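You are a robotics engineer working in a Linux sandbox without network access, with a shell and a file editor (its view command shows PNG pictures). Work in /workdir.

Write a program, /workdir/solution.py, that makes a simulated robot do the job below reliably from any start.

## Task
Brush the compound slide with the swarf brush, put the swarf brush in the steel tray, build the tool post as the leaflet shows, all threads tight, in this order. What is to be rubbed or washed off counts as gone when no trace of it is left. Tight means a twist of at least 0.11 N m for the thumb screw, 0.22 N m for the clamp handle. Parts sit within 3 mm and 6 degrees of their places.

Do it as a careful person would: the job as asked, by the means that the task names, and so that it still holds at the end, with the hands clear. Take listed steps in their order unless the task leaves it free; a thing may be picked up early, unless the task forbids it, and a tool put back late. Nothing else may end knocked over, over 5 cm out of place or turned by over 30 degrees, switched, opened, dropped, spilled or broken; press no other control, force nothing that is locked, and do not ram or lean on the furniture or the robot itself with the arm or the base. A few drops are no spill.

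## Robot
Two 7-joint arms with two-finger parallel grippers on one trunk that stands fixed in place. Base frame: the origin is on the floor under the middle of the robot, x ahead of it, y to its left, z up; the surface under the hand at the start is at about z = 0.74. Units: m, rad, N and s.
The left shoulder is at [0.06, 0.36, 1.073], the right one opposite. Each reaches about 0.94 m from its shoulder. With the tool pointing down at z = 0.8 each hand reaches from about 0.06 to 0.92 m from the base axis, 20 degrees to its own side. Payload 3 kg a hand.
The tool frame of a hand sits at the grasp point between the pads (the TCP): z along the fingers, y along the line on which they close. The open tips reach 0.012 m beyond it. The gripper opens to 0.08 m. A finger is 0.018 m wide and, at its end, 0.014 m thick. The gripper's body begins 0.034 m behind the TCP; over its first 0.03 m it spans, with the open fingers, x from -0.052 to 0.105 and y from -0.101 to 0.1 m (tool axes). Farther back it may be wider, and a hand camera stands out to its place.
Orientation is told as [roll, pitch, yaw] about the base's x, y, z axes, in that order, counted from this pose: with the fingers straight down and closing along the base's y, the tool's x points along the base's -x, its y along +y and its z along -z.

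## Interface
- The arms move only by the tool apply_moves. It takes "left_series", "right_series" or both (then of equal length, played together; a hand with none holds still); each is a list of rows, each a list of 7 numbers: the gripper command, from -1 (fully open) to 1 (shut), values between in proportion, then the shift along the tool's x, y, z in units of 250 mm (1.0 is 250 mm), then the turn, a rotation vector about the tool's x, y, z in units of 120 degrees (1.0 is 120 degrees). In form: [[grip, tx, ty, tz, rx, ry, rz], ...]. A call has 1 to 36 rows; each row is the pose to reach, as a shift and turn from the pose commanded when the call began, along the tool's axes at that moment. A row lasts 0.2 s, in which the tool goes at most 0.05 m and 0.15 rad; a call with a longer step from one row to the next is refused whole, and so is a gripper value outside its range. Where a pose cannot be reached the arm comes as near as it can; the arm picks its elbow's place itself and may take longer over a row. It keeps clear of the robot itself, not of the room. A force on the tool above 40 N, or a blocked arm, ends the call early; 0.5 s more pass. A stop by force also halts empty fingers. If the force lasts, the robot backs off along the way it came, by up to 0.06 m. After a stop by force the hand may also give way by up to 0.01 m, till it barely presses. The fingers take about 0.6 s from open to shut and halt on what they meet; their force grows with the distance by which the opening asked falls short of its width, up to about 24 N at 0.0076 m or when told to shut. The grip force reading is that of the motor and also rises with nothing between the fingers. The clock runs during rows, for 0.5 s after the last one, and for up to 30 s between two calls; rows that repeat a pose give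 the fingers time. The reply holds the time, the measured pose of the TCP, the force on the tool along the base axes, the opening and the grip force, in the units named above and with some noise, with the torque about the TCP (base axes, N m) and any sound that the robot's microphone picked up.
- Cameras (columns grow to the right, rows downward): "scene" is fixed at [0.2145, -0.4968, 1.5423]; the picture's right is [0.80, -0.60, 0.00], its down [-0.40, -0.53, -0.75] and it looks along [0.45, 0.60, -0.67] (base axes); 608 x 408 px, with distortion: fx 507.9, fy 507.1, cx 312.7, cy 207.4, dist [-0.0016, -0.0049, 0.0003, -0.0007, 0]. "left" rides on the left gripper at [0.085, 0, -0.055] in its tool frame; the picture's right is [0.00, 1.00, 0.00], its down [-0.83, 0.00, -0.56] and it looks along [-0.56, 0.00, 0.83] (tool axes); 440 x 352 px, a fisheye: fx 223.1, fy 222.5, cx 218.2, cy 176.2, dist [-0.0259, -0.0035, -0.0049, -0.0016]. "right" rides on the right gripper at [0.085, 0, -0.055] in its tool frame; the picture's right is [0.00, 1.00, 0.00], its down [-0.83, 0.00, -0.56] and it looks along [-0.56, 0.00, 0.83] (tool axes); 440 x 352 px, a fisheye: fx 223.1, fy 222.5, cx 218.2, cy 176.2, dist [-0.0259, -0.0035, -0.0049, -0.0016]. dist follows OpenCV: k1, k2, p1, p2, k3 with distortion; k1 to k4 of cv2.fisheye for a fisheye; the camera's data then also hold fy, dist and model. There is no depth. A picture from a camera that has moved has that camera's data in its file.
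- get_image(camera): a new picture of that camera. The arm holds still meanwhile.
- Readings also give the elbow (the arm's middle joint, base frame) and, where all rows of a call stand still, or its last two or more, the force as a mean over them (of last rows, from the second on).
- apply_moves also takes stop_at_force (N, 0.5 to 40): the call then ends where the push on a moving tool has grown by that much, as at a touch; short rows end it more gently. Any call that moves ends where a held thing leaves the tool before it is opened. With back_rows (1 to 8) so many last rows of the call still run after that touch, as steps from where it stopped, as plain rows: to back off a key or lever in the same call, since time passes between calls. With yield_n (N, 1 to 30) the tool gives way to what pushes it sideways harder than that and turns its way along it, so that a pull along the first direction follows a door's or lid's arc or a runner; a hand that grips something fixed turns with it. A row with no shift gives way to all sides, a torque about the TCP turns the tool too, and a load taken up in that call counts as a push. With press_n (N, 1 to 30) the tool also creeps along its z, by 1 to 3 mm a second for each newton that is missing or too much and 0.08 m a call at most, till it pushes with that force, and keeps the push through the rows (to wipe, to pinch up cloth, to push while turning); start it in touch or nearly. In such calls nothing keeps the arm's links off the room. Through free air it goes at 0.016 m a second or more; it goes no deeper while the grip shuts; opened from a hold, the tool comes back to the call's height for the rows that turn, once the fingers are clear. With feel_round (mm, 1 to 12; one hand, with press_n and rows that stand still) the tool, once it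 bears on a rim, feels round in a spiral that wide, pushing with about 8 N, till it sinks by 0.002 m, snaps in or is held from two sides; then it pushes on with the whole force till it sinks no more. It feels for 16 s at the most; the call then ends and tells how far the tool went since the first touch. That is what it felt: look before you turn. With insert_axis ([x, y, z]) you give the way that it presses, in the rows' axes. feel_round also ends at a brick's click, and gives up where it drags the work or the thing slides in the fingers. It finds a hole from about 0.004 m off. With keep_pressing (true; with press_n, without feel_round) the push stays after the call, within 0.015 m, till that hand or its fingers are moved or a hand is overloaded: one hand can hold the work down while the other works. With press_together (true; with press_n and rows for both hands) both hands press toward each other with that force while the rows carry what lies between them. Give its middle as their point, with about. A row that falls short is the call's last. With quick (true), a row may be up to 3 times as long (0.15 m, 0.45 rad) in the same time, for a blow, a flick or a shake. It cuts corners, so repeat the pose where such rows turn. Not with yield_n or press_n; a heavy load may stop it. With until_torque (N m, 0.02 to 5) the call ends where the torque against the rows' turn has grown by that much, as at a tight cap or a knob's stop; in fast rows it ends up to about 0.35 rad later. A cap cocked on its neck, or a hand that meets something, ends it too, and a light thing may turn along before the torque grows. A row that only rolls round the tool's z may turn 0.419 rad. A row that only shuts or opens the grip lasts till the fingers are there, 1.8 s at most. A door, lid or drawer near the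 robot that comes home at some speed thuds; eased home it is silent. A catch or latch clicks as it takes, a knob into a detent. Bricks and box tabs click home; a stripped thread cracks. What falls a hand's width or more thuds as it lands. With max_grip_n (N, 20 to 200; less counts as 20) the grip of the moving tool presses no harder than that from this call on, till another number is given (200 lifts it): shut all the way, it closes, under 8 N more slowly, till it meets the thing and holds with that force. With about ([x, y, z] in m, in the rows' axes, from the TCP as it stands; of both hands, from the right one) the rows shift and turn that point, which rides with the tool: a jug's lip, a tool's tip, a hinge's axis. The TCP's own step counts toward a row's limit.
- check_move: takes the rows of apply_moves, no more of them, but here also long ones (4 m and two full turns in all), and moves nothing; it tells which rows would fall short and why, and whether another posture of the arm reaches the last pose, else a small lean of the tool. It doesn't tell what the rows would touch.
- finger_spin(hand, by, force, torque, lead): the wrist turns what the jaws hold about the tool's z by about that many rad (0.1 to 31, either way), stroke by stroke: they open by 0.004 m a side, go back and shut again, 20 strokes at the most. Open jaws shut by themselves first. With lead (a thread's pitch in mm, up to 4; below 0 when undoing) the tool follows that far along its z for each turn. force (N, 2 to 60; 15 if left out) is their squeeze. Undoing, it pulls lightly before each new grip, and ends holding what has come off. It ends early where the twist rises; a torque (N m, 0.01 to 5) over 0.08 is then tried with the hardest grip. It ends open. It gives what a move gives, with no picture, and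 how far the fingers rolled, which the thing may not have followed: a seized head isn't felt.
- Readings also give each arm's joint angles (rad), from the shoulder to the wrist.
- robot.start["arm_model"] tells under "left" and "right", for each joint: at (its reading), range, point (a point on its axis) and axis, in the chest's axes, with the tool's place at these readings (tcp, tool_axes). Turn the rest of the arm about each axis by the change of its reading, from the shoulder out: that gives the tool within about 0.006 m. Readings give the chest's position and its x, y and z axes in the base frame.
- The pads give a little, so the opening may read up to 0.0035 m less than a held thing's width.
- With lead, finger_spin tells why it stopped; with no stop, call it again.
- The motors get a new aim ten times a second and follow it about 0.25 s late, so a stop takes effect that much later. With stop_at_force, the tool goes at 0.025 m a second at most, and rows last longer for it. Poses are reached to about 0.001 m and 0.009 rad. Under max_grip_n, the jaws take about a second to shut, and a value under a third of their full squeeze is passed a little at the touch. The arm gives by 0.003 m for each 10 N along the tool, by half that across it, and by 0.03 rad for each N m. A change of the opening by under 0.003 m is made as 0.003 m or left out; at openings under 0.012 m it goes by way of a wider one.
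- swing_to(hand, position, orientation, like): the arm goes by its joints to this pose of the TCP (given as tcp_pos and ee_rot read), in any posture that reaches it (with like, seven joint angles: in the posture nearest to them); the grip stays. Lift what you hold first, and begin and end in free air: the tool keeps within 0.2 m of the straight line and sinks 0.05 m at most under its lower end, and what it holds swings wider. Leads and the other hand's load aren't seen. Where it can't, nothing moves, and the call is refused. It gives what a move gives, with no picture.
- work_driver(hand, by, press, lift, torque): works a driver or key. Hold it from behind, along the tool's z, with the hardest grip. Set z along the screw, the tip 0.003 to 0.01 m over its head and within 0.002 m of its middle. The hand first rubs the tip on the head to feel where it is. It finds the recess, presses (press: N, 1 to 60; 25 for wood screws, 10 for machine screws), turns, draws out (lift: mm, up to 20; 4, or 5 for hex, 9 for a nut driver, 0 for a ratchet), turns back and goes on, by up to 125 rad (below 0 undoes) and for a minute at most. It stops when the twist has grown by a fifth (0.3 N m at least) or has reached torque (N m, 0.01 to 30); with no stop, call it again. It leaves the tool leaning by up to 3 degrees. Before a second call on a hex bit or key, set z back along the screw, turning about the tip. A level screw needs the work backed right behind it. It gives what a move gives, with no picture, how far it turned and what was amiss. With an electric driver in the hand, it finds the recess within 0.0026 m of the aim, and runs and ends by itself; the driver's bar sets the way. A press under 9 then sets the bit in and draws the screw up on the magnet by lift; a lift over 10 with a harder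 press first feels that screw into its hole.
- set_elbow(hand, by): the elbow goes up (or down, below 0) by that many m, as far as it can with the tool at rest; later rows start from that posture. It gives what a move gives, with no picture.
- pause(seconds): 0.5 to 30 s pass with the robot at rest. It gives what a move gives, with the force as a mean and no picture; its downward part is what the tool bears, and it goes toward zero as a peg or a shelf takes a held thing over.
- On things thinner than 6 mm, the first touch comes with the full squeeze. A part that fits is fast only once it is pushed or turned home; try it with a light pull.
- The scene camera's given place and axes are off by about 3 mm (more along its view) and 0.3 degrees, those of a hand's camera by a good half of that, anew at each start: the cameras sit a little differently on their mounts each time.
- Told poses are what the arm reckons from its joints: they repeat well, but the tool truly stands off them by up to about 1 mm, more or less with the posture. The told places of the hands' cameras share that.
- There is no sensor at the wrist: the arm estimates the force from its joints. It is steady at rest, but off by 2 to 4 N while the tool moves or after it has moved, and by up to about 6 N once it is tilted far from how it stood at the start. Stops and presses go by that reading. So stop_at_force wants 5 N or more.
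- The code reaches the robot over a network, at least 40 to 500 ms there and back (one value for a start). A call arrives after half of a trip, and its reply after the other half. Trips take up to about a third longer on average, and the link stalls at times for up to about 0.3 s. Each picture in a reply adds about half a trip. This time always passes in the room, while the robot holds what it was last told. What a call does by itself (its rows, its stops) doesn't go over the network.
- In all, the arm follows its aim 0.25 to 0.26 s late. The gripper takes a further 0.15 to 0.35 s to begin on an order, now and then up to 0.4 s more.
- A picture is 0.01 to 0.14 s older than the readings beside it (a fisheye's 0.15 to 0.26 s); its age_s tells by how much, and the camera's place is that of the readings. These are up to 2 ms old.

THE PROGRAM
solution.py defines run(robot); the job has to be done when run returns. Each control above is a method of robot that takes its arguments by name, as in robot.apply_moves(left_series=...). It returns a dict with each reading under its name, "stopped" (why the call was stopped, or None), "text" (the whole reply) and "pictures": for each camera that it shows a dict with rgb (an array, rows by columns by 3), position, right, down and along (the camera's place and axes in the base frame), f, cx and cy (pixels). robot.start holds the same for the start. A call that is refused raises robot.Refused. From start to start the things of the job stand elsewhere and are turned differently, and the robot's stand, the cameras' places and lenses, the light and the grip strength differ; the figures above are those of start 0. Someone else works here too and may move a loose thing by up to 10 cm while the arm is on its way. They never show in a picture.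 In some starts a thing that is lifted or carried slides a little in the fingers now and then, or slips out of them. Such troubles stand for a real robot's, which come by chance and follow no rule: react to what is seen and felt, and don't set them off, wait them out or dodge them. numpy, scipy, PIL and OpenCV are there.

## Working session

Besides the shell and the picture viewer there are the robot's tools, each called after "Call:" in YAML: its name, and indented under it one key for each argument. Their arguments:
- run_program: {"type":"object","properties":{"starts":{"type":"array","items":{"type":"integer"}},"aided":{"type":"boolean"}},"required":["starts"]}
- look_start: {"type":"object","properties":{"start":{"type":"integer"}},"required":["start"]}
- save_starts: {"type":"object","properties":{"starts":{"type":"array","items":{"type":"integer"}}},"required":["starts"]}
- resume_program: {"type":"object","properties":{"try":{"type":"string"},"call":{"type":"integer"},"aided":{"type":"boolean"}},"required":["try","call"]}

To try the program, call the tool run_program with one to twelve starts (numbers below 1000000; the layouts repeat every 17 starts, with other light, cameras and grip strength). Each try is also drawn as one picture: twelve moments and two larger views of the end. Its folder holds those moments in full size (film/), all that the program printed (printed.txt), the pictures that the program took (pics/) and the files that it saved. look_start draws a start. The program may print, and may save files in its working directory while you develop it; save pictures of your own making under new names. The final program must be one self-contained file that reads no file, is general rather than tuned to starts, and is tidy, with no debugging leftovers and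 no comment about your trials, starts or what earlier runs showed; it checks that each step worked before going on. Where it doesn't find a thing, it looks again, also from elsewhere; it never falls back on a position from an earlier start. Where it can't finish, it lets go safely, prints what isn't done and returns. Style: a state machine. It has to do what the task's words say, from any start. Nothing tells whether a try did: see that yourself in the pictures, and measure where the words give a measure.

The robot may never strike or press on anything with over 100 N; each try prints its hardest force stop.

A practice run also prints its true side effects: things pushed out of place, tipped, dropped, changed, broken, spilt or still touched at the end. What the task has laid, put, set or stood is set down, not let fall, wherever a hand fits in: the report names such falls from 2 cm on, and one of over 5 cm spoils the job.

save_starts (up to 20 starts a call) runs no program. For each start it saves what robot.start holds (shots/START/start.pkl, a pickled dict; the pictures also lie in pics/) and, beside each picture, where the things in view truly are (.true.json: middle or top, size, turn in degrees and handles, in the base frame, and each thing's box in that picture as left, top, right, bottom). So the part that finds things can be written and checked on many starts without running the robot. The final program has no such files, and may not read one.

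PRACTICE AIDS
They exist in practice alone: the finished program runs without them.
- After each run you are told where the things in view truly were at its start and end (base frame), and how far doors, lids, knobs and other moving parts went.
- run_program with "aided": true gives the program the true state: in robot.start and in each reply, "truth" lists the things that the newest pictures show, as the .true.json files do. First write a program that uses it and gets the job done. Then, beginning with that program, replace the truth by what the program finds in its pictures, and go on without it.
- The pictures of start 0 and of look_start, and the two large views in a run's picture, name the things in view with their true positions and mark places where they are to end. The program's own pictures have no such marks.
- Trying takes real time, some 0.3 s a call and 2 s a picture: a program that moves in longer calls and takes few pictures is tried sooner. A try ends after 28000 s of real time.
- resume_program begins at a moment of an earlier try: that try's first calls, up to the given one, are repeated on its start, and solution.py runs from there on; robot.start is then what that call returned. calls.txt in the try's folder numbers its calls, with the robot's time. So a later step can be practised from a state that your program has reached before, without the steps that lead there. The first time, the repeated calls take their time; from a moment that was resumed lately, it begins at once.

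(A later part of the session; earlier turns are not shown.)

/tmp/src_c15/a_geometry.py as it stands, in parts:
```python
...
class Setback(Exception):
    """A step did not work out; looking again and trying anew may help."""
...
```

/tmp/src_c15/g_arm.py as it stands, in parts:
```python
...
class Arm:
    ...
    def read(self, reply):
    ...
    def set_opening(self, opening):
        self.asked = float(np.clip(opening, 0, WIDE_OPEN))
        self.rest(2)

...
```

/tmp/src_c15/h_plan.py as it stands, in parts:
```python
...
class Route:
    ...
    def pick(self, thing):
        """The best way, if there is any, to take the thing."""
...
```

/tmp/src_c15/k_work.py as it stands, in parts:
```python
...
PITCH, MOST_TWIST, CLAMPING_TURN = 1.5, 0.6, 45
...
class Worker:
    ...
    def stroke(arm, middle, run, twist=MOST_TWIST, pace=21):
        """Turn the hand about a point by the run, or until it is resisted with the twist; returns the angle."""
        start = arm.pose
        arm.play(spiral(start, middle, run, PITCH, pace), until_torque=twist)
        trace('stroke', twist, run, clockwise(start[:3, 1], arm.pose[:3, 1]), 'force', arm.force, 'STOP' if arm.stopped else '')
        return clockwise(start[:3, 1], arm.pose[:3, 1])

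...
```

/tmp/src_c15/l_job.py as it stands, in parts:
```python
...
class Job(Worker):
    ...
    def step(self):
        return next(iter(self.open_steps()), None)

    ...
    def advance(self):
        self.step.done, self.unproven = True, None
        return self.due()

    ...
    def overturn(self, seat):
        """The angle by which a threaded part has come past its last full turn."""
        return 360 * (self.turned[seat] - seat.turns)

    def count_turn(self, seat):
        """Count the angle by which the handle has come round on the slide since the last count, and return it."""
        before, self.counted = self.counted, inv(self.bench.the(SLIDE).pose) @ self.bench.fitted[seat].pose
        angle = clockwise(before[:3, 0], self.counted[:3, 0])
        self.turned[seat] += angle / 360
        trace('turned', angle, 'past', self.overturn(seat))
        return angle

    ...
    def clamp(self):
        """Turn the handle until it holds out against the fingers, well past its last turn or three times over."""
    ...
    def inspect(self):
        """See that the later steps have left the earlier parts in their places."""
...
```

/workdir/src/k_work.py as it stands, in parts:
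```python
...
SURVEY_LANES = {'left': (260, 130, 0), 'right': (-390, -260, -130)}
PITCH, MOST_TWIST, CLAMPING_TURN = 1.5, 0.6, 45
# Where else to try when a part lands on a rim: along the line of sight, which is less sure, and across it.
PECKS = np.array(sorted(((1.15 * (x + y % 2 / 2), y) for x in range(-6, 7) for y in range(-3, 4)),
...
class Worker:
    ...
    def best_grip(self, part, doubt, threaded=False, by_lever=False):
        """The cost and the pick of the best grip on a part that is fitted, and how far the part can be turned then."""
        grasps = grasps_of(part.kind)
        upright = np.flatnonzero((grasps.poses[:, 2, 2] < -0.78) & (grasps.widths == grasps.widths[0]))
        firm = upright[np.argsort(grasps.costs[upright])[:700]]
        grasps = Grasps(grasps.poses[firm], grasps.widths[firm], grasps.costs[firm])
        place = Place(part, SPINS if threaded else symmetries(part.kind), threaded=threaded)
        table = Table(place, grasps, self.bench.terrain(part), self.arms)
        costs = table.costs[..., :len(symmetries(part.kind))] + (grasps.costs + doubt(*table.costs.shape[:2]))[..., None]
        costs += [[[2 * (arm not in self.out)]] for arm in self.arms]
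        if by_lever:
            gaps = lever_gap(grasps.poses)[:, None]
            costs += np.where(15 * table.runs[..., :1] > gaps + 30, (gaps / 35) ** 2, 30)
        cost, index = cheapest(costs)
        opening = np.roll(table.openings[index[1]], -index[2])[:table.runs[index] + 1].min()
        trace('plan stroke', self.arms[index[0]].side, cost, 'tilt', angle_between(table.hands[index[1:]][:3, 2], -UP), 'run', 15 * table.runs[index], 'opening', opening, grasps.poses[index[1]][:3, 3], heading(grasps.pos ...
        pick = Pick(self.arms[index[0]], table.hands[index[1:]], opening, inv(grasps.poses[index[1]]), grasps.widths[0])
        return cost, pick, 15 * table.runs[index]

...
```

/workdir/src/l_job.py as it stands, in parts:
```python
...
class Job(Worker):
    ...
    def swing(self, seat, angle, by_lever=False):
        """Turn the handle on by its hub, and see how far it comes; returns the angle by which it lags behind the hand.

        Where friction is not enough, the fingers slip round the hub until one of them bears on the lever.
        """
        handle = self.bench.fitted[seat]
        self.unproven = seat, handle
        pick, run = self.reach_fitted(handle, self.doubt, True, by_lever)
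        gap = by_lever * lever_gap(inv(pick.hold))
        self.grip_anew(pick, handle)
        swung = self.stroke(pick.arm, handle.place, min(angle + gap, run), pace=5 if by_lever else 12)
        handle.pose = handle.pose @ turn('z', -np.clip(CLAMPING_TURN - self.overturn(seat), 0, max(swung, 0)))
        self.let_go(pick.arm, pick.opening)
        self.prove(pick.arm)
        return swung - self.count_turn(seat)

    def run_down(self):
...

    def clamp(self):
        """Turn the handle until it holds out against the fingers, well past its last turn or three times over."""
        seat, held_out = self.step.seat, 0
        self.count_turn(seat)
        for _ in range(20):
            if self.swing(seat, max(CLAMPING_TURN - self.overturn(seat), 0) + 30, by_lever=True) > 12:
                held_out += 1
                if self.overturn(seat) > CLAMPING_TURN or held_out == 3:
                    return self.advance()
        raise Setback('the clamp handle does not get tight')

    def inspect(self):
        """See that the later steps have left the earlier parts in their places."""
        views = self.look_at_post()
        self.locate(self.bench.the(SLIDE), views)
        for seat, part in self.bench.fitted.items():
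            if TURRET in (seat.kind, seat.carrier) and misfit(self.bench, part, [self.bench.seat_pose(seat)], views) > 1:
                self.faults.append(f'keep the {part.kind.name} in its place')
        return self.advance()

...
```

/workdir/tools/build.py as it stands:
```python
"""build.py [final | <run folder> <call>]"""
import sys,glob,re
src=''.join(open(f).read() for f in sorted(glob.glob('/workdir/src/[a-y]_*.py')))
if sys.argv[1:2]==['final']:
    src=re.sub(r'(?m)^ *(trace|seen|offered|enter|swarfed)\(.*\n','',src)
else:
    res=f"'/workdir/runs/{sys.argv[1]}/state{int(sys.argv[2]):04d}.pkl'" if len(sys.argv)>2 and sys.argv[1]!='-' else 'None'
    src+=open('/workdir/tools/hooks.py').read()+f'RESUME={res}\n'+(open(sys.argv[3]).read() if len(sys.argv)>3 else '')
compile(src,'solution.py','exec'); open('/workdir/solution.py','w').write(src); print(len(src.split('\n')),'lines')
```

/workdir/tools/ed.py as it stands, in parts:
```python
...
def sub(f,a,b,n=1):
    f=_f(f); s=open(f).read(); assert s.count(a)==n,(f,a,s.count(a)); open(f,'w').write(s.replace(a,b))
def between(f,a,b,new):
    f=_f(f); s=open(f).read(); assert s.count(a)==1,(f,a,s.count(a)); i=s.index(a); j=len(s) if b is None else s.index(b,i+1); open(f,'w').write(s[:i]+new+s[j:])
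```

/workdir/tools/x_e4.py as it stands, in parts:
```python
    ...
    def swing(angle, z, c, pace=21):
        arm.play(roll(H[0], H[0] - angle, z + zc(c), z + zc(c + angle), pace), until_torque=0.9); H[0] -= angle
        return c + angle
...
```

```bash
cd /workdir && for r in 052_start5 052_start59; do echo == $r; grep -E "====|stroke|reached|turned|SETBACK|REL|clamp handle err|lag|!!" runs/$r/log.txt | cut -c1-170 | awk '/RUN_DOWN/{f=1} f' | head -70; done; ls /tmp/*.py | head -50; ls tools
```

```text
== 052_start5
[236 566s] ==== RUN_DOWN clamp handle real 828s
[236 566s] turned 59.11 past -1380.89
[236 566s] turned 0.0 past -1380.89
[236 566s] plan stroke left 2.92 tilt 0.04 run 180 opening 41.1 [-0.   0.   0.5] 180.0
[237 574s]    lag [-2.15  1.24  0.88 -0.   -0.   -0.  ]
[241 584s] reached  [ 0.29 -0.05 -0.3 ]
[244 591s] stroke 0.6 180 180.2 force [ 0.2  0.8 -2.1] 
[250 600s]      truth clamp handle err [0.3 0.3 0.7] tilt 0/0 yaw -179/-180.0 z 0.874 
[250 600s] turned 179.38 past -1201.51
[250 600s] plan stroke left 0.92 tilt 0.04 run 180 opening 41.1 [-0.   0.   0.5] 0.0
[255 616s] reached  [-0.24 -0.32  0.1 ]
[258 623s] stroke 0.6 180 180.48 force [-2.7 -0.2  0. ] 
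[262 628s]      truth clamp handle err [0.5 1.  0.3] tilt 0/0 yaw 2/0.0 z 0.873 
[262 628s] turned 179.16 past -1022.34
[262 628s] plan stroke left 0.92 tilt 0.04 run 180 opening 41.1 [-0.   0.   0.5] 180.0
[267 644s] reached  [-0.12  0.32 -0.08]
[270 651s] stroke 0.6 180 180.42 force [-3.5 -1.4 -0.7] 
[274 656s]      truth clamp handle err [ 0.5 -0.1  0.6] tilt 0/0 yaw -180/180.0 z 0.872 
[274 656s] turned 181.81 past -840.53
[274 656s] plan stroke left 0.92 tilt 0.05 run 180 opening 41.1 [-0.   0.   0.5] 0.0
[279 672s] reached  [-0.04  0.29 -0.25]
[282 679s] stroke 0.6 180 179.91 force [-4.  -1.2  0.1] 
[286 684s]      truth clamp handle err [ 0.3 -0.5  0.7] tilt 0/0 yaw -2/0.0 z 0.871 
[286 684s] turned 182.14 past -658.39
[286 684s] plan stroke left 0.92 tilt 0.05 run 180 opening 41.1 [-0.   0.   0.5] 180.0
[291 700s] reached  [-0.08  0.46 -0.42]
[294 706s] stroke 0.6 180 180.09 force [-4.4  0.9  0.1] 
[298 711s]      truth clamp handle err [0.7 0.1 0.7] tilt 0/0 yaw 179/179.0 z 0.87 
[298 711s] turned 178.67 past -479.71
[298 711s] plan stroke left 0.92 tilt 0.05 run 180 opening 41.1 [-0.   0.   0.5] 0.0
[303 727s] reached  [0.38 0.2  0.02]
[306 734s] stroke 0.6 180 180.15 force [-4.9  0.5 -1.1] 
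[310 739s]      truth clamp handle err [ 0.5 -0.8  0.9] tilt 0/0 yaw -3/-1.0 z 0.869 
[310 739s] turned 181.98 past -297.73
[310 739s] plan stroke left 0.92 tilt 0.05 run 180 opening 41.1 [-0.   0.   0.5] 180.0
[315 754s] reached  [-0.4   0.07 -0.36]
[318 761s] stroke 0.6 180 179.98 force [-5.4 -0.8 -0.5] 
[322 767s]      truth clamp handle err [0.5 0.2 0.1] tilt 0/0 yaw 179/179.0 z 0.869 
[322 767s] turned 178.61 past -119.13
[322 767s] plan stroke left 0.92 tilt 0.05 run 180 opening 41.1 [-0.   0.   0.5] 0.0
[327 782s] reached  [ 0.39 -0.47  0.37]
[329 787s] stroke 0.6 79.13 79.3 force [-5.  -0.3 -3.5] 
[333 793s]      truth clamp handle err [-0.9  0.7  0.4] tilt 0/0 yaw 101/100.0 z 0.868 
[333 793s] turned 77.83 past -41.3
[333 793s] REL 6 run_down past -39.89 carrier -90.0
[333 793s] ==== CLAMP clamp handle real 1138s
[333 793s] plan stroke left 1.17 tilt 0.06 run 180 opening 41.1 [-0.   0.   2.5] 145.0
[337 807s] reached stopped in row 11 (left hand): the force on the tool changed by as much as was asked; the commanded pose now lies on the row's line, as far along as th
[337 807s] SETBACK the fingers do not get round the thing
[337 807s] ==== RECOVER clamp handle real 1150s
[339 810s] ==== SURVEY clamp handle real 1157s
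[369 869s] ==== CLAMP clamp handle real 1206s
[369 869s] plan stroke left 3.37 tilt 0.06 run 180 opening 41.1 [-0.   0.   2.5] 145.0
[375 893s] reached  [0.09 0.02 3.69]
[375 893s] SETBACK the fingers do not get round the thing
[375 893s] ==== RECOVER clamp handle real 1226s
[376 895s]    lag [ 0.06  0.06  3.69  0.    0.   -0.  ]
[377 897s] ==== SURVEY clamp handle real 1234s
[411 962s] ==== CLAMP clamp handle real 1296s
[411 962s] plan stroke left 3.22 tilt 4.96 run 180 opening 41.1 [ 0.39 -0.27  4.98] 145.0
[413 976s]    lag [-1.65  1.84 -0.42 -0.   -0.   -0.  ]
[417 987s] reached  [0.34 0.52 3.69]
[417 987s] SETBACK the fingers do not get round the thing
[417 987s] ==== RECOVER clamp handle real 1317s
[418 988s]    lag [ 0.62 -0.02  3.69  0.    0.   -0.  ]
[419 991s] ==== SURVEY clamp handle real 1327s
[451 1052s] ==== CLAMP clamp handle real 1382s
[451 1052s] plan stroke left 3.53 tilt 0.06 run 180 opening 41.1 [-0.   0.   0.5] 145.0
[457 1077s] reached  [0.13 0.07 3.79]
[457 1077s] SETBACK the fingers do not get round the thing
== 052_start59
[284 730s] ==== RUN_DOWN clamp handle real 1010s
[284 730s] turned 59.5 past -1380.5
[284 730s] turned 0.0 past -1380.5
[284 730s] plan stroke left 2.92 tilt 0.04 run 180 opening 41.1 [-0.   0.   0.5] 180.0
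[289 748s] reached  [-0.24  0.05 -0.3 ]
[292 755s] stroke 0.6 180 180.42 force [-1.8  1.9  0.5] 
[296 760s]      truth clamp handle err [0.6 1.2 0.6] tilt 0/0 yaw -180/-180.0 z 0.874 
[296 760s] turned 179.78 past -1200.72
[296 760s] plan stroke left 0.92 tilt 0.04 run 180 opening 41.1 [-0.   0.   0.5] 0.0
[301 776s] reached  [ 0.14  0.07 -0.29]
[304 782s] stroke 0.6 180 180.08 force [-5.1  0.5  0.4] 
[308 788s]      truth clamp handle err [0.6 0.2 0.7] tilt 0/0 yaw -1/0.0 z 0.873 
[308 788s] turned 181.88 past -1018.84
[308 788s] plan stroke left 0.92 tilt 0.04 run 180 opening 41.1 [-0.   0.   0.5] 180.0
[313 803s] reached  [0.38 0.21 0.23]
[316 810s] stroke 0.6 180 180.09 force [-4.7  0.4 -0.2] 
[320 815s]      truth clamp handle err [0.5 1.2 0.7] tilt 0/0 yaw 180/-180.0 z 0.872 
[320 815s] turned 178.57 past -840.27
[320 815s] plan stroke left 0.92 tilt 0.04 run 180 opening 41.1 [-0.   0.   0.5] 0.0
[325 831s] reached  [ 0.57 -0.22 -0.13]
[328 837s] stroke 0.6 180 180.02 force [ 0.7  1.  -1. ] 
[332 842s]      truth clamp handle err [0.5 2.8 0.7] tilt 0/0 yaw 3/0.0 z 0.871 
[332 842s] turned 177.31 past -662.95
[332 842s] plan stroke left 0.92 tilt 0.04 run 180 opening 41.1 [-0.   0.   0.5] 180.0
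[337 857s] reached  [ 0.33 -0.05 -0.11]
[340 864s] stroke 0.6 180 180.08 force [-1.7 -1.6 -1.4] 
[346 872s]      truth clamp handle err [0.7 1.2 1.2] tilt 0/0 yaw -179/180.0 z 0.87 
[346 872s] turned 182.03 past -480.92
[346 872s] plan stroke left 0.92 tilt 0.05 run 180 opening 41.1 [-0.   0.   0.5] 0.0
[351 887s] reached  [ 0.68 -0.37 -0.2 ]
[354 894s] stroke 0.6 180 180.54 force [-4.7  1.2 -0.4] 
[358 899s]      truth clamp handle err [ 0.7 -0.1  0.9] tilt 0/0 yaw -2/-1.0 z 0.869 
[358 899s] turned 182.81 past -298.11
[358 899s] plan stroke left 0.92 tilt 0.05 run 180 opening 41.1 [-0.   0.   0.5] 180.0
[363 914s] reached  [0.4  0.42 0.14]
[366 921s] stroke 0.6 180 180.21 force [-5.   0.3  1.2] 
[370 926s]      truth clamp handle err [0.7 0.6 0.4] tilt 0/0 yaw 179/179.0 z 0.869 
[370 926s] turned 178.66 past -119.45
[370 926s] plan stroke left 0.92 tilt 0.05 run 180 opening 41.1 [-0.   0.   0.5] 0.0
[375 941s] reached  [-0.34 -0.3   0.07]
[377 945s] stroke 0.6 79.45 79.7 force [-5.9 -0.9  0. ] 
[381 951s]      truth clamp handle err [-1.   0.9  0.4] tilt 0/0 yaw 101/99.0 z 0.868 
[381 951s] turned 78.34 past -41.11
[381 951s] REL 6 run_down past -39.5 carrier -90.0
[381 951s] ==== CLAMP clamp handle real 1318s
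[381 951s] plan stroke left 1.17 tilt 0.05 run 180 opening 41.1 [-0.   0.   2.5] 145.0
[385 964s] reached stopped in row 12 (left hand): the force on the tool changed by as much as was asked; the commanded pose now lies on the row's line, as far along as th
[385 964s] SETBACK the fingers do not get round the thing
[385 964s] ==== RECOVER clamp handle real 1332s
[387 968s] ==== SURVEY clamp handle real 1338s
[421 1032s] ==== CLAMP clamp handle real 1393s
[421 1032s] plan stroke left 3.26 tilt 5.03 run 180 opening 41.1 [-0.21  0.15  2.49] 145.0
[427 1055s] reached stopped in row 12 (left hand): the force on the tool changed by as much as was asked; the commanded pose now lies on the row's line, as far along as t
[427 1055s] SETBACK the fingers do not get round the thing
[427 1055s] ==== RECOVER clamp handle real 1412s
[429 1058s] ==== SURVEY clamp handle real 1418s
[461 1118s] ==== CLAMP clamp handle real 1470s
[461 1118s] plan stroke left 3.48 tilt 4.97 run 180 opening 41.1 [ 0.21 -0.15  2.49] 145.0
[467 1142s] reached  [0.5  0.29 3.99]
[467 1142s] SETBACK the fingers do not get round the thing
[467 1142s] ==== RECOVER clamp handle real 1490s
[468 1143s]    lag [0.57 0.33 3.99 0.   0.   0.  ]
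[469 1146s] ==== SURVEY clamp handle real 1497s
[470 1147s]    lag [-0.63  0.17 -2.9  -0.   -0.   -0.  ]
[501 1206s] ==== CLAMP clamp handle real 1547s
[501 1206s] plan stroke left 3.41 tilt 4.97 run 180 opening 41.1 [ 0.39 -0.27  4.98] 145.0
[507 1230s] reached  [0.06 0.16 3.99]
[507 1230s] SETBACK the fingers do not get round the thing
[507 1230s] ==== RECOVER clamp handle real 1565s
[508 1231s]    lag [ 0.18 -0.11  3.99  0.    0.   -0.  ]
/tmp/a1.py
/tmp/a2.py
/tmp/e1.py
/tmp/e12.py
/tmp/e13.py
/tmp/e2.py
/tmp/e3.py
/tmp/e4.py
/tmp/e5.py
/tmp/final_041.py
/tmp/h11.py
/tmp/h2.py
/tmp/h3.py
/tmp/hd.py
/tmp/hg.py
/tmp/hg2.py
/tmp/hub.py
/tmp/lev.py
/tmp/lev2.py
/tmp/m1.py
/tmp/q.py
/tmp/s1.py
/tmp/s2.py
/tmp/sk.py
/tmp/t.py
/tmp/t1.py
/tmp/t10.py
/tmp/t11.py
/tmp/t12.py
/tmp/t13.py
/tmp/t14.py
/tmp/t15.py
/tmp/t16.py
/tmp/t2.py
/tmp/t3.py
/tmp/t4.py
/tmp/t5.py
/tmp/t6.py
/tmp/t6p.py
/tmp/t7.py
/tmp/t8.py
/tmp/t9.py
/tmp/t_rim.py
/tmp/t_slide.py
/tmp/tr.py
/tmp/tw.py
/tmp/v.py
/tmp/v1.py
/tmp/v2.py
/tmp/v3.py
__pycache__
at.py
build.py
cam.py
cat.py
dev.py
drops.py
ed.py
ex.py
holds.py
hooks.py
lg.sh
lint.py
mc.py
meas.py
mv.py
plan.py
post.py
show.py
sw.py
track.py
truth.py
turns.py
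walk.py
x_align.py
x_bare.py
x_e0.txt
x_e1.py
x_e2.py
x_e3.py
x_e4.py
x_hub.py
x_inject.py
x_stop.py
x_tight.py
```

```bash
cd /workdir && cat src/h*
```

```text
# ---------------------------------------------------------------- choosing grasps and ways

@dataclass
class Pinch:
    """Two opposite faces to hold a thing by, along the y of this pose; half is their size along x and z."""
    pose: np.ndarray
    width: float
    half: tuple
    cost: float = 0.0


TOOL_PINCHES = [Pinch(shift(x), 12, (7, 6)) for x in (-44, 0, 43)]
PINCHES = {
    BRUSH: [Pinch(shift(-28), 17.8, (12, 4.5)), Pinch(shift(-56), 17.8, (6, 4.5), 2), Pinch(shift(-84), 20, (6, 4.5), 3),
            Pinch(shift(30), 38, (10, 6.5), 4)],
    PIN: [Pinch(shift(), 8, (0, 10)), Pinch(turn('x', 90), 21, (3, 3), 3)],
    SLEEVE: [Pinch(shift(), 20, (0, 20)), Pinch(turn('x', 90), 42, (9, 9), 3)],
    TURRET: [Pinch(shift(z=14), 58, (28, 7))],
    RED_TOOL: TOOL_PINCHES,
    BLUE_TOOL: TOOL_PINCHES,
    SCREW: [Pinch(shift(), 18, (0, 5.5)), Pinch(shift(z=-19), 7.5, (0, 12), 3),
            Pinch(shift(-6.3) @ turn('y', -90) @ turn('z', 90), 12, (3.5, 2.4), 3),
            Pinch(shift(z=-35.5) @ turn('y', -80.2) @ shift(20.5) @ turn('z', 90), 44, (2.5, 3), 6)],
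    WASHER: [Pinch(shift(), 26, (1, 2))],
    COLLAR: [Pinch(shift(), 24, (0, 7)), Pinch(turn('x', 90), 14, (9, 9), 3)],
    HANDLE: [Pinch(shift(z=-6) @ turn('z', angle), 28, (0, 11), abs(angle) / 150)
             for angle in (0, 35, -35, 65, -65, 78, -78, 90)] + [Pinch(turn('x', 90), 36, (10, 10), 3)],
}
SLANTS = (5, 12, 20, 30, 37, 45, 52, 60, 75, 90, 105, 120, 135, 150, 165)
DEPTHS = (0, 3, 5.5, 7.5, 9, 10.5, 12, 13.5, 15, 16.5)
SPINS = np.array([turn('z', -angle) for angle in range(0, 360, 15)])
DOWN = turn('y', 180)
# The width to appraise shut fingers with, which leaves them no room to open, and how many poses go at a time.
SHUT, BATCH = -5, 1200


@dataclass
class Grasps:
    """Poses of the hand in a thing's frame, the widths that it meets there, and how poor each hold is."""
    poses: np.ndarray
    widths: np.ndarray
    costs: np.ndarray


def pinch_poses(kind, pinch, awkward):
    """Poses of the hand in the pinch's frame, in one stack for each way that it may point."""
    along = pinch.pose[2, 2] > 0.5
    slants = [0] + [side * slant for slant in SLANTS for side in (-1, 1) if slant <= 90 or kind is SCREW and along]
    rolls = (0,) if kind.repeat <= 180 and along else (0, 180)
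    anchors = np.array([shift(z=z) for z in ticks(pinch.half[1], 9)])
    asides, depths = ((-6, -3, 0, 3, 6), DEPTHS) if awkward else ((0,), DEPTHS[:7])
    offsets = np.array([shift(aside, 0, -depth) for aside in asides for depth in depths])
    return [np.concatenate(anchors[:, None] @ turn('y', 180 - slant) @ turn('z', roll) @ offsets)
            for slant in slants for roll in rolls]


def pinch_grasps(kind, pinch, poses):
    """Those of the poses at which the pads get a hold and the hand is clear of the thing, with widths and costs."""
    patch = np.array([(x, 0, z) for x in ticks(pinch.half[0], 1.5) for z in ticks(pinch.half[1], 0.5)])
    on_pad = apply(inv(poses), patch)[..., ::2] - PAD_MIDDLE
    touching = (np.abs(on_pad) < PAD_HALF - 0.8).all(2)[..., None]
    middle = (on_pad * touching).sum(1) / (touching.sum(1) + 1e-9)
    extent = np.sqrt(12 * ((on_pad - middle[:, None]) ** 2 * touching).sum((1, 2)) / (touching.sum((1, 2)) + 1e-9))
    costs = pinch.cost + 3 * np.maximum(1 - extent / 10, 0) + 0.5 * (norm(middle) / 8) ** 2
    least, firm = {WASHER: (1.9, 2), PIN: (2.9, 3)}.get(kind, (2.9, 6))
    costs += np.maximum(firm - extent, 0)
    poses, costs = pinch.pose @ poses[extent > least], costs[extent > least]
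    points = apply(inv(poses), kind.skin[0][thinned(len(kind.skin[0]), 300)])
    points = np.concatenate([points, points + 14 * UP], 1)
    clear = np.min([shape.distance(points).min(1) for shape in hand_kind(pinch.width + 5).shapes], 0) > 1
    return poses[clear], np.full(clear.sum(), float(pinch.width)), costs[clear]


@cache
def grasps_of(kind, awkward=False):
    """The usual holds on a kind of thing, or a choice that also has those with just an edge of the pads."""
    stacks = [pinch_grasps(kind, pinch, poses) for pinch in PINCHES[kind] for poses in pinch_poses(kind, pinch, awkward)]
    columns = [np.concatenate(parts) for parts in zip(*stacks)]
    kept = np.sort(np.random.default_rng(0).permutation(len(columns[0]))[:5000])
    return Grasps(*(column[kept] for column in columns))


def symmetries(kind):
    """The turns that leave a thing as it is."""
    spins = SPINS[::int(kind.repeat // 15) or 1]
    return np.concatenate([spins, spins @ turn('x', 180)]) if kind in REVERSIBLE else spins


def alike(kind, poses):
    """For each pair of poses: whether a thing lies the same way in both."""
    axes = poses[:, :3, 2] if kind.repeat == 0 else poses[:, :3, :3].reshape(-1, 9)
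    return norm(axes[:, None] - axes) < 0.01


@dataclass(eq=False)
class Place:
    """Poses in another thing's frame, all as good as each other, where a thing is or may go.

    The hand has to fit in at the shifts in reaches as well. The thing comes down shifted aside, and may catch at
    the heights in catches; where it is keyed, it takes a turn to get past the last of them. Where it is threaded,
    the hand should be able to turn on through the following poses. A bare place takes a thing however it is
    held. Then is where the thing goes next, with the same hold if that can be.
    """
    anchor: Thing
    poses: np.ndarray
    catches: tuple = ()
    reaches: tuple = ()
    aside: tuple = (0, 0, 0)
    keyed: bool = False
    threaded: bool = False
    bare: bool = False
    then: 'Place' = None


def room_for(points, terrain, margins, gaps):
    """For each set of points: the widest margin within which all tops stay the matching gap below them."""
    room, left = np.zeros(len(points)), np.arange(len(points))
    for margin, gap in zip(margins, gaps):
        left = left[(points[left, :, 2] - terrain.height(points[left], margin)).min(1) > gap]
        room[left] = margin
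    return room


def appraise(hands, widths, terrain, arms):
    """For poses of the hand: their cost for each arm, the fingers' room, and the angle of each arm's last joint."""
    if len(hands) > BATCH:
        batches = [appraise(hands[i:i + BATCH], widths[i:i + BATCH], terrain, arms) for i in range(0, len(hands), BATCH)]
        return [np.concatenate(parts, -1) for parts in zip(*batches)]
    tilt, sideways = angle_between(hands[:, :3, 2], -UP), np.degrees(np.arcsin(np.abs(hands[:, 2, 1]).clip(0, 1)))
    cost = np.where((tilt < 68) & (sideways < 32), (tilt / 45) ** 2 + (sideways / 18) ** 2, np.inf)
    room = np.zeros(len(hands))
    for width in np.unique(widths):
        some = np.flatnonzero(np.isfinite(cost) & (widths == width))
        points = apply(hands[some], finger_points(width, width + 5))
        room[some] = room_for(points, terrain, (1, 2, 4, 7), [-0.5] * 4)
        cost[some] += np.interp(room[some], (1, 2, 4, 7), (2.5, 1, 0.3, 0), left=np.inf)
        cost[some] += np.interp((points[..., 2] - terrain.height(points, 1)).min(1), (0, 1, 3), (1.5, 0.5, 0))
    some = np.flatnonzero(np.isfinite(cost))
    clear = room_for(apply(hands[some], BODY_POINTS), terrain, (2, 7), (2, 6))
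    cost[some] += np.interp(clear, (2, 7), (1.5, 0), left=np.inf)
    some = np.flatnonzero(np.isfinite(cost))
    costs, rolls = np.full((len(arms), len(hands)), np.inf), np.zeros((len(arms), len(hands)))
    for i, arm in enumerate(arms if len(some) else []):
        joints, strain = arm.chain.solve(hands[some])
        clear = room_for(arm.chain.wrist_points(joints), terrain, [12], [5]) > 0
        costs[i, some], rolls[i, some] = np.where(clear, cost[some] + strain, np.inf), joints[:, 6]
    return costs, room, rolls


class Table:
    """The cost of having the hand at a place, by arm, grasp and pose of the place.

    With a skew the hand is turned off by that angle about the vertical, and closing it turns the thing after it.
    Where the thing may catch, the camera should look down on the place, or it cannot tell how far off that is.
    """

    def __init__(self, place, grasps, terrain, arms, skew=0):
        self.hands = place.anchor.pose @ place.poses @ grasps.poses[:, None]
        self.hands[..., :3, :3] = turn('z', skew)[:3, :3] @ self.hands[..., :3, :3]
        shape = self.hands.shape[:2]
        widths, self.costs = np.repeat(grasps.widths + abs(skew) / 2, shape[1]), 0
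        for reach in dict.fromkeys((*place.reaches, place.aside, (0, 0, 0))):
            hands = shift(*place.anchor.pose[:3, :3] @ reach) @ self.hands
            costs, room, rolls = appraise(hands.reshape(-1, 4, 4), widths, terrain, arms)
            self.costs = np.maximum(self.costs, costs.reshape(-1, *shape) + (abs(skew) / 12) ** 3)
        if place.catches:
            self.costs += np.interp((self.hands @ CAMERA.pose)[..., 2, 2], (-0.45, 0), (0, 1))
        self.openings = np.minimum(widths + 4 + room * 1.3, WIDE_OPEN).reshape(shape)
        self.rolls, self.runs = rolls.reshape(-1, *shape), np.zeros(self.costs.shape, int)
        if place.threaded:
            self.weigh_runs()

    def weigh_runs(self):
        """Count how many poses on the hand can turn from each, and favour the long runs."""
        going, worst = np.isfinite(self.costs), self.costs
        for ahead in range(1, 13):
            later, jump = np.roll(self.costs, -ahead, 2), np.roll(self.rolls, -ahead, 2) - np.roll(self.rolls, 1 - ahead, 2)
            going = going & (later < self.costs + 1.6) & (np.abs(jump) < 1)
            self.runs, worst = self.runs + going, np.where(going, np.maximum(worst, later), worst)
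        self.costs = np.where(self.runs > 1, worst + 12 / (self.runs + 1), np.inf)


def cheapest(costs):
    index = np.unravel_index(np.argmin(costs), costs.shape)
    return costs[index], index


@dataclass
class Pick:
    """The arm, the pose and the opening to come with; the thing's pose in the hand and its width afterwards.

    With a drag the thing is not gripped, but drawn along by that shift under the shut fingertips.
    """
    arm: Arm
    hand: np.ndarray
    opening: float = 0.0
    hold: np.ndarray = None
    width: float = None
    drag: np.ndarray = None


@dataclass
class Drop:
    """The place and its pose to put a thing at, and the opening to let go with.

    The hand may be stopped short of it by the lift, and can turn the thing on from there by the run.
    """
    route: 'Route'
    place: Place
    local: np.ndarray
    opening: float
    lift: float
    run: float

    @property
    def pose(self):
        return self.place.anchor.pose @ self.local


class Route:
    """The ways for a thing to its goal, directly or by setting it down at stops and taking it anew."""
    HOP, GOOD_ENOUGH, CORNERED, DEAD_END = 3.0, 4.0, 22.0, 50.0
    LIFTS = (0, 2, 5, 10, 16)

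    def __init__(self, kind, goal, stops, terrain, arms, doubt):
        self.kind, self.goal, self.stops, self.terrain, self.arms = kind, goal, stops, terrain, arms
        self.doubt = doubt
        self.consider(grasps_of(kind))

    def consider(self, grasps):
        self.grasps, self.flaws = grasps, grasps.costs + self.doubt(len(self.arms), len(grasps.costs))
        self.arrival = self.table(self.goal).costs.min(2)
        if self.goal.then:
            self.arrival += np.minimum(self.table(self.goal.then).costs.min(2), self.HOP)
        vars(self).pop('onward', None)

    def table(self, place):
        return Table(place, self.grasps, self.terrain, self.arms)

    @cached_property
    def onward(self):
        """The least cost to the goal by arm and grasp, and for each stop that of going on from each of its poses."""
        tables = {stop: self.table(stop).costs for stop in self.stops}
        ahead, onward = self.arrival, {}
        for _ in range(3):
            for stop, costs in tables.items():
                leaving = (costs + (self.flaws + ahead)[..., None]).min((0, 1)) + self.HOP + 1.5 * stop.bare
                onward[stop] = np.where(alike(self.kind, stop.poses), leaving, np.inf).min(1)
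            ahead = np.min([ahead] + [(costs + onward[stop]).min(2) for stop, costs in tables.items()], 0)
        return ahead, onward

    def pick(self, thing):
        """The best way, if there is any, to take the thing."""
        offers = []
        for skew in (0, 15, -15, 30, -30) if thing.kind.repeat == 0 else (0,):
            table = Table(Place(thing, symmetries(thing.kind)), self.grasps, self.terrain, self.arms, skew)
            costs = table.costs + self.flaws[..., None]
            for i, arm in enumerate(self.arms):
                costs[i] += 0.1 * np.abs(table.rolls[i] - arm.joints[6])
            cost, index = cheapest(costs + self.arrival[..., None])
            if not cost < costs.min() + self.GOOD_ENOUGH:
                cost, index = cheapest(costs + np.minimum(self.onward[0], self.DEAD_END)[..., None])
            offers.append((cost, index, table))
            if np.isfinite(cost) and costs[index] < self.GOOD_ENOUGH:
                break
        cost, (arm, grasp, variant), table = min(offers, key=lambda offer: offer[0])
        cramped = cost > self.DEAD_END or table.costs[arm, grasp, variant] > self.GOOD_ENOUGH
        if cramped and self.grasps is grasps_of(self.kind):
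            self.consider(grasps_of(self.kind, awkward=True))
            return self.pick(thing)
        cornered = table.costs[arm, grasp, variant] > self.CORNERED - 9 * self.doubt() or self.terrain.covers(thing)
        if cornered and (drag := self.drag(thing)):
            return drag
        if np.isinf(cost):
            return None
        trace('pick', thing.kind.name, self.arms[arm].side, 'cost', cost, 'at pick', table.costs[arm, grasp, variant], 'flaw', self.flaws[arm, grasp], 'arrival', self.arrival[arm, grasp], 'tilt', angle_between(table.hands[grasp, variant][:3, 2], -UP), 'grasp', self.grasps.poses[grasp][:3, 3], self.grasps.poses[grasp][:3, 2], self.grasps.widths[grasp], table.openings[grasp, variant])
        return Pick(self.arms[arm], table.hands[grasp, variant], table.openings[grasp, variant],
                    inv(self.grasps.poses[grasp]), self.grasps.widths[grasp])

    def drag(self, thing):
        """The best way, if there is any, to draw a cornered thing toward where the board is bare."""
        points, upward = apply(thing.pose, thing.kind.skin[0]), unit(thing.kind.skin[1]) @ thing.pose[2, :3]
        tops = points[(upward > 0.65) & (points[:, 2] > Terrain(thing.place, [thing]).height(points, 3) - 2.5)]
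        tips = np.array([DOWN @ turn('y', slant) @ shift(9 * np.sign(slant), aside, -12.2)
                         for slant in range(-60, 61, 15) for aside in (0, -4, 4, -8, 8)])
        ways, around = 32 * circle(1, 0.4), np.vstack([radius * circle(1, 0.4) for radius in (6, 14, 25, 40)])
        offers = []
        for top in tops[thinned(len(tops), 30)]:
            hands = np.concatenate(shift(*top) @ SPINS[:, None] @ tips)
            hands = hands[np.argsort(appraise(hands, np.full(len(hands), SHUT), self.terrain, self.arms)[0].min(0))[:100]]
            crowding = np.abs(self.terrain.height(top + ways[:, None] + around) - self.terrain.level).clip(0, 30).mean(1) / 2
            crowding += 2 * self.doubt(len(ways)) + 0.15 * (tops[:, 2].max() - top[2])
            for way in np.argsort(crowding)[:6]:
                passing = np.concatenate([shift(*ways[way] * share) @ hands for share in (0, 0.5, 1)])
                costs = appraise(passing, np.full(len(passing), SHUT), self.terrain, self.arms)[0]
                cost, (arm, hand) = cheapest(costs.reshape(-1, 3, len(hands)).max(1) + crowding[way])
                offers.append((cost, Pick(self.arms[arm], shift(z=7) @ hands[hand], drag=ways[way])))
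        cost, pick = min(offers, key=lambda offer: offer[0], default=(np.inf, None))
        trace('drag', cost, pick and (pick.arm.side, pick.hand[:3, 3].round(), pick.hand[:3, 2].round(2), pick.hand[:3, 1].round(2), pick.drag.round()))
        return pick if np.isfinite(cost) else None

    def drop(self, arm):
        """Where this arm, with the hold that it has, does best to put the thing."""
        grasp = Grasps(inv(arm.hold)[None], np.array([arm.width]), np.zeros(1))

        def offer(place, onward, lift):
            raised = replace(place, poses=shift(z=lift) @ place.poses)
            table = Table(raised, grasp, self.terrain, [arm])
            cost, index = cheapest(table.costs + onward + lift + 0.1 * np.abs(table.rolls - arm.joints[6]))
            return cost, Drop(self, place, place.poses[index[2]], table.openings[index[1:]], lift, 15 * table.runs[index])

        offers = [offer(self.goal, 0, lift) for lift in self.LIFTS[:2 if self.goal.catches else None] if arm.square]
        if min((cost for cost, _ in offers), default=np.inf) > self.GOOD_ENOUGH + 2:
            offers += [offer(stop, np.minimum(onward, self.DEAD_END), lift) for stop, onward in self.onward[1].items()
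                       for lift in self.LIFTS if arm.square or stop.bare]
        cost, drop = min(offers, key=lambda offer: offer[0], default=(np.inf, None))
        if np.isinf(cost):
            raise Setback(f'no place is found to put the {arm.load.kind.name}')
        trace('drop', 'goal' if drop.place is self.goal else 'stop', cost, drop.pose[:3, 3], 'tilt', angle_between((drop.pose @ inv(arm.hold))[:3, 2], -UP), 'run', drop.run, 'lift', drop.lift)
        return drop
```

```bash
cd /workdir && ls -la --time-style=full-iso tools/x_*; cat tools/x_bare.py; cat tools/x_stop.py; sed -n '/^\[333 /,/^\[377 /p' runs/052_start5/log.txt | grep -vE "confirm|truth" | cut -c1-260 | head -30; sed -n '370,380p' runs/052_start5/calls.txt | cut -c1-300
```

```text
-rw-r--r-- 1 agent agent 1215 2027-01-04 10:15:36.723242100 +0000 tools/x_align.py
-rw-r--r-- 1 agent agent 2572 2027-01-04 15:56:40.286485481 +0000 tools/x_bare.py
-rw-r--r-- 1 agent agent  799 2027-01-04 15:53:00.499307217 +0000 tools/x_e0.txt
-rw-r--r-- 1 agent agent 1246 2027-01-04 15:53:00.499481057 +0000 tools/x_e1.py
-rw-r--r-- 1 agent agent 1402 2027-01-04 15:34:08.570276249 +0000 tools/x_e2.py
-rw-r--r-- 1 agent agent 2978 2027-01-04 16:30:55.848278572 +0000 tools/x_e3.py
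-rw-r--r-- 1 agent agent 2857 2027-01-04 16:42:55.367412282 +0000 tools/x_e4.py
-rw-r--r-- 1 agent agent 1592 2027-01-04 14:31:22.988961557 +0000 tools/x_hub.py
-rw-r--r-- 1 agent agent 3184 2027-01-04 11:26:41.867688960 +0000 tools/x_inject.py
-rw-r--r-- 1 agent agent   91 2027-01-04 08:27:52.329162189 +0000 tools/x_stop.py
-rw-r--r-- 1 agent agent  885 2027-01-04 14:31:22.989239267 +0000 tools/x_tight.py
def _ty(t):
    import re
    m = re.search(r'yaw \S+/(\S+)', _true(t)); return float(m[1]) if m and m[1] != 'None' else np.nan
_Y0 = {}
def _wrap(name):
    old = getattr(Job, name)
    def new(self):
        seat = self.step.seat; nxt = old(self)
        if seat.twist and _D['truth']:
            s, t = self.bench.fitted[seat], self.bench.the(seat.carrier); i = SEATS.index(seat) - 5; rel = _ty(s) - _ty(t)
            if name == 'fit': _Y0[i] = rel + 360 * self.turned[seat]
            trace('REL', i, name, 'past', (_Y0.get(i, np.nan) - rel + 180) % 360 - 180, 'carrier', _ty(t))
        return nxt
    setattr(Job, name, new)
for _n in ('fit', 'screw_in', 'tighten', 'run_down', 'clamp'): _wrap(_n)
_run_down = Job.run_down
def _rd(self):
    if not self.turned[SEATS[-1]]: _Y0[6] = _Y0.get(6, np.nan) + self.count_turn(SEATS[-1])
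    return _run_down(self)
Job.run_down = _rd

_read = Arm.read
def _read2(self, reply):
    _read(self, reply); self.torque = np.array(reply[f'{self.side}_wrist_torque'])
Arm.read = _read2
_all_steps = all_steps
def all_steps():
    keep = [SEATS[i] for i in (0, 1, 2, 5, 11)]
    return [s for s in _all_steps() if s.seat in keep and s.state is not State.ALIGN]
Job.leaning = lambda self: []
_fit = Job.fit
def _fit2(self):
    new = PINCHES[HANDLE]; old = round(self.robot.start['left_tcp_pos'][0] * 1e4) % 2 == 0
    if old and self.step.seat.kind is HANDLE:
        trace('REL OLD PINCH')
        PINCHES[HANDLE] = [Pinch(shift(z=9) @ turn('z', angle), 28, (0, 7), abs(angle) / 150) for angle in (0, 35, -35)]; grasps_of.cache_clear()
    try: return _fit(self)
    finally:
        if PINCHES[HANDLE] is not new: PINCHES[HANDLE] = new; grasps_of.cache_clear()
Job.fit = _fit2
def _gauge(self):
    seat = SEATS[-1]; handle = self.bench.fitted[seat]; slide = self.bench.the(SLIDE)
    def rel(arm, tag):
        arm.view(); r = _ty(handle) - _ty(slide)
        trace('REL', tag, 'past', (_Y0[6] - r + 180) % 360 - 180, 'torque', arm.torque, 'force', arm.force, 'open', arm.opening)
    _, pick, run = self.best_grip(handle, self.doubt, True); arm = pick.arm
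    pick.hand = handle.pose @ shift(z=-6) @ turn('z', heading(inv(pick.hold)) + 180) @ DOWN
    self.reach(arm, pick.hand, pick.opening)
    self.grip_anew(pick, handle); o = self.overturn(seat)
    for a in (-o - 10, *[10] * 10):
        self.stroke(arm, handle.place, a, 0.8, pace=5); rel(arm, f'hand {clockwise(pick.hand[:3, 1], arm.pose[:3, 1]) + o:.1f}')
        if arm.stopped: break
    self.let_go(arm, pick.opening)
    return self.advance()
Job.clamp = _gauge
Job.fit = lambda self: State.DONE
def experiment(job):
    job.setbacks.clear(); job.run()
[333 793s] seat clamp handle 0.58 0.26 [ 0.21  0.08 -0.27  0.2  -0.19  1.47]
[333 793s] turned 77.83 past -41.3
[333 793s] REL 6 run_down past -39.89 carrier -90.0
[333 793s] ==== CLAMP clamp handle real 1138s
[333 793s] plan stroke left 1.17 tilt 0.06 run 180 opening 41.1 [-0.   0.   2.5] 145.0
[337 807s] reached stopped in row 11 (left hand): the force on the tool changed by as much as was asked; the commanded pose now lies on the row's line, as far along as the tool got [-0.43  0.58  3.8 ]
[337 807s] SETBACK the fingers do not get round the thing
[337 807s] ==== RECOVER clamp handle real 1150s
[339 810s] ==== SURVEY clamp handle real 1157s
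[369 869s] found 15 missing []
[369 869s] ==== CLAMP clamp handle real 1206s
[369 869s] plan stroke left 3.37 tilt 0.06 run 180 opening 41.1 [-0.   0.   2.5] 145.0
[375 893s] reached  [0.09 0.02 3.69]
[375 893s] SETBACK the fingers do not get round the thing
[375 893s] ==== RECOVER clamp handle real 1226s
[376 895s]    lag [ 0.06  0.06  3.69  0.    0.   -0.  ]
[377 897s] ==== SURVEY clamp handle real 1234s
370 881.0 s apply_moves
371 882.8 s apply_moves
372 884.3 s apply_moves
373 888.8 s apply_moves
374 890.3 s apply_moves
375 893.3 s apply_moves
376 894.6 s apply_moves
377 896.9 s apply_moves
378 898.4 s apply_moves
379 902.3 s apply_moves
380 902.4 s get_image
```

```bash
cd /workdir && cat > /tmp/ed17.py <<'EOF'
exec(open('/workdir/tools/ed.py').read())
sub('k', "PITCH, MOST_TWIST, CLAMPING_TURN = 1.5, 0.6, 45\n",
 "PITCH, MOST_TWIST = 1.5, 0.6\n"
 "# About how far past its last full turn the handle gets tight, and how much further a pull on its lever is meant to go.\n"
 "CLAMPING_TURN, PULL = 45, 55\n")
sub('k', "> gaps + 30, (gaps", "> gaps + PULL, (gaps")
sub('l', """max(swung, 0)))
        self.let_go""", """max(swung, 0)))
        if by_lever:
            pick.arm.set_opening(pick.opening)
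            self.stroke(pick.arm, handle.place, -12)
        self.let_go""")
between('l', "    def clamp(self):", "    def inspect(self):", '''    def clamp(self):
        """Pull the handle round by its lever until it has held out against two pulls of well over its twist."""
        seat = self.step.seat
        self.count_turn(seat)
        angles = [self.overturn(seat)]
        for pulls in range(1, 20):
            self.swing(seat, max(CLAMPING_TURN - angles[-1], 0) + PULL, by_lever=True)
            angles.append(self.overturn(seat))
            if pulls > 1 and angles[-1] - angles[-3] < 15:
                return self.advance()
        raise Setback('the clamp handle does not get tight')

''')
EOF
cat tools/ed.py; python3 /tmp/ed17.py; diff -r /tmp/src_c15 src
cat tools/hooks.py
```

```text
import glob
def _f(f): return f if '/' in f else glob.glob(f'/workdir/src/{f}*')[0]
def sub(f,a,b,n=1):
    f=_f(f); s=open(f).read(); assert s.count(a)==n,(f,a,s.count(a)); open(f,'w').write(s.replace(a,b))
def between(f,a,b,new):
    f=_f(f); s=open(f).read(); assert s.count(a)==1,(f,a,s.count(a)); i=s.index(a); j=len(s) if b is None else s.index(b,i+1); open(f,'w').write(s[:i]+new+s[j:])
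diff -r /tmp/src_c15/k_work.py src/k_work.py
6c6,8
< PITCH, MOST_TWIST, CLAMPING_TURN = 1.5, 0.6, 45
---
> PITCH, MOST_TWIST = 1.5, 0.6
> # About how far past its last full turn the handle gets tight, and how much further a pull on its lever is meant to go.
> CLAMPING_TURN, PULL = 45, 55
354c356
<             costs += np.where(15 * table.runs[..., :1] > gaps + 30, (gaps / 35) ** 2, 30)
---
>             costs += np.where(15 * table.runs[..., :1] > gaps + PULL, (gaps / 35) ** 2, 30)
diff -r /tmp/src_c15/l_job.py src/l_job.py
295a296,298
>         if by_lever:
>             pick.arm.set_opening(pick.opening)
>             self.stroke(pick.arm, handle.place, -12)
310,311c313,314
<         """Turn the handle until it holds out against the fingers, well past its last turn or three times over."""
<         seat, held_out = self.step.seat, 0
---
>         """Pull the handle round by its lever until it has held out against two pulls of well over its twist."""
>         seat = self.step.seat
313,317c316,321
<         for _ in range(20):
<             if self.swing(seat, max(CLAMPING_TURN - self.overturn(seat), 0) + 30, by_lever=True) > 12:
<                 held_out += 1
<                 if self.overturn(seat) > CLAMPING_TURN or held_out == 3:
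<                     return self.advance()
---
>         angles = [self.overturn(seat)]
>         for pulls in range(1, 20):
>             self.swing(seat, max(CLAMPING_TURN - angles[-1], 0) + PULL, by_lever=True)
>             angles.append(self.overturn(seat))
>             if pulls > 1 and angles[-1] - angles[-3] < 15:
>                 return self.advance()


# ================= development hooks (not part of the final program)
import pickle, time, os, sys, traceback
np.set_printoptions(precision=2, suppress=True, linewidth=200)
_log = open('log.txt', 'w'); _D = dict(n=0, t=0.0, truth=[], seen=0, t0=time.time())
def trace(*a):
    if isinstance(a[0], str) and a[0] == 'SETBACK' and not isinstance(a[1], Setback): a += ('BUG', traceback.format_exc())
    print(f"[{_D['n']} {_D['t']:.0f}s]", *[np.round(x, 2) if isinstance(x, (np.ndarray, float)) else x for x in a], file=_log, flush=True)
def offered(*a): pass
_SW = []
def swarfed(light, band):
    _SW.append(np.vstack([np.exp(light) * 1.5, 128 + band * 900]).clip(0, 255).astype(np.uint8)); cv2.imwrite('sw.png', np.hstack(_SW))
def notes(text): return ' | '.join(l for l in text.split('\n') if not l.startswith(('left_', 'right_', 'chest', 'time')) and 'joints allow' not in l)[:300]
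_NAMES = {'steel tray': 'tray', 'blue turning tool': 'blue tool', 'red turning tool': 'red tool'}
_MID = {'thumb screw': (0, 0, -15), 'compound slide': (-60, 0, 22.3), 'tray': (0, 0, 9), 'swarf brush': (-30, 0, 0), 'blue tool': (3, 0, 0), 'red tool': (3, 0, 0), 'clamp handle': (33, 0, 9)}
def _true(t):
    c = point_in(t.pose, _MID.get(t.kind.name, (0, 0, 0))); best = None
    for x in _D['truth']:
        if _NAMES.get(x['name'], x['name']) == t.kind.name and 'centre' in x:
            e = c - np.array(x['centre']) * 1000
            if best is None or norm(e) < norm(best[0]): best = (e, x)
    return '' if best is None else f"err {best[0].round(1)} tilt {angle_between(t.pose[:3, 2], UP):.0f}/{best[1].get('tilt')} yaw {heading(t.pose):.0f}/{best[1].get('yaw')} z {best[1]['centre'][2]} {best[1].get('now', '')}"
def truth_of(arm, t): return ''
def seen(tag, views, things, scene):
    ims = []
    for v in views[:4]:
        c = v.project(things[0].place); half = int(np.clip(things[0].kind.radius * 1.3 * 223 / norm(v.eye - things[0].place), 40, 130)); s = 160 / half
        M = np.array([[s, 0, -(c[0] - half) * s], [0, s, -(c[1] - half) * s]])
        im = cv2.warpAffine(v.rgb.astype(np.uint8), M, (320, 320), flags=cv2.INTER_CUBIC)
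        for t in things:
            for u in v.project(find_edges(v, t, scene + things, 2).points) @ M[:, :2].T + M[:, 2]: cv2.circle(im, (int(u[0] * 8), int(u[1] * 8)), 6, (0, 255, 255), -1, cv2.LINE_AA, 3)
        ims.append(im)
    cv2.imwrite(f"v{_D['n']:04d}_{tag}_{things[0].kind.name.split()[-1]}_{_D['seen']}.png", np.hstack(ims)[:, :, ::-1]); _D['seen'] += 1
    if _D['truth']: trace('     truth', things[0].kind.name, _true(things[0]))
_view = Arm.view; _meta = open('views.pkl', 'wb')
def _logged_view(arm, picture=None):
    v = _view(arm, picture)
    pickle.dump(dict(n=_D['n'], side=arm.side, told=v.told, rgb=cv2.imencode('.png', v.rgb.round().astype(np.uint8))[1], hand=arm.pose, opening=arm.opening, hold=arm.hold, load=arm.load and arm.load.kind.name, lens=arm.lens.pose, truth=_D['truth']), _meta); _meta.flush()
    return v
Arm.view = _logged_view
class _Spy:
    def __init__(s, robot): s.robot, s.start, s.Refused = robot, robot.start, robot.Refused
    def __getattr__(s, name):
        def call(**k):
            r = getattr(s.robot, name)(**k); _D['n'] += 1; _D['t'] = r.get('time', _D['t']) or _D['t']
            if name == 'get_image' and r.get('truth'): _D['truth'] = r['truth']['things'] if isinstance(r['truth'], dict) else r['truth']
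            if name != 'get_image' and (any(w in r['text'] for w in ('out of reach', 'other arm', 'sound', 'heard', 'microphone')) or r['stopped'] and 'stop_at_force' not in k and 'feel_round' not in k): trace('   !!', r['stopped'], notes(r['text']))
            return r
        return call
_SHARED = {f'k{k.name}': k for k in globals().copy().values() if isinstance(k, Kind)} | {f's{i}': s for i, s in enumerate(SEATS)}
class _P(pickle.Pickler):
    def persistent_id(s, o):
        if isinstance(o, _Spy): return 'robot'
        return next((n for n, x in _SHARED.items() if x is o), None) if isinstance(o, (Kind, Seat)) else None
    def reducer_override(s, o):
        if isinstance(o, type) and o.__name__ in globals() and globals()[o.__name__] is o and o.__module__ == __name__: return eval, (f'__import__("builtins")._G["{o.__name__}"]',)
        return NotImplemented
import builtins; builtins._G = globals()
def enter(job, state):
    trace('====', state.name, (job.step.seat.kind.name if job.step and job.step.seat else ''), f"real {time.time() - _D['t0']:.0f}s")
    with open(f"state{_D['n']:04d}.pkl", 'wb') as f: _P(f).dump((job.__dict__, state.name))
def run(robot):
    spy = _Spy(robot)
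    try:
        if RESUME:
            u = pickle.Unpickler(open(RESUME, 'rb')); u.persistent_load = lambda n: spy if n == 'robot' else _SHARED[n]
            job = Job.__new__(Job); d, name = u.load(); job.__dict__.update(d); _D['n'] = int(RESUME[-8:-4]); vars(job.bench).setdefault('mirages', [])
            Job.orient = lambda self: State[name]; globals().get('experiment', Job.run)(job)
        else: Job(spy).run()
    except Exception:
        trace(traceback.format_exc()); raise
    trace('END', f"real {time.time() - _D['t0']:.0f}s")
```

```bash
cd /workdir && python3 tools/build.py - 0 tools/x_hub.py
```

```text
2731 lines
```

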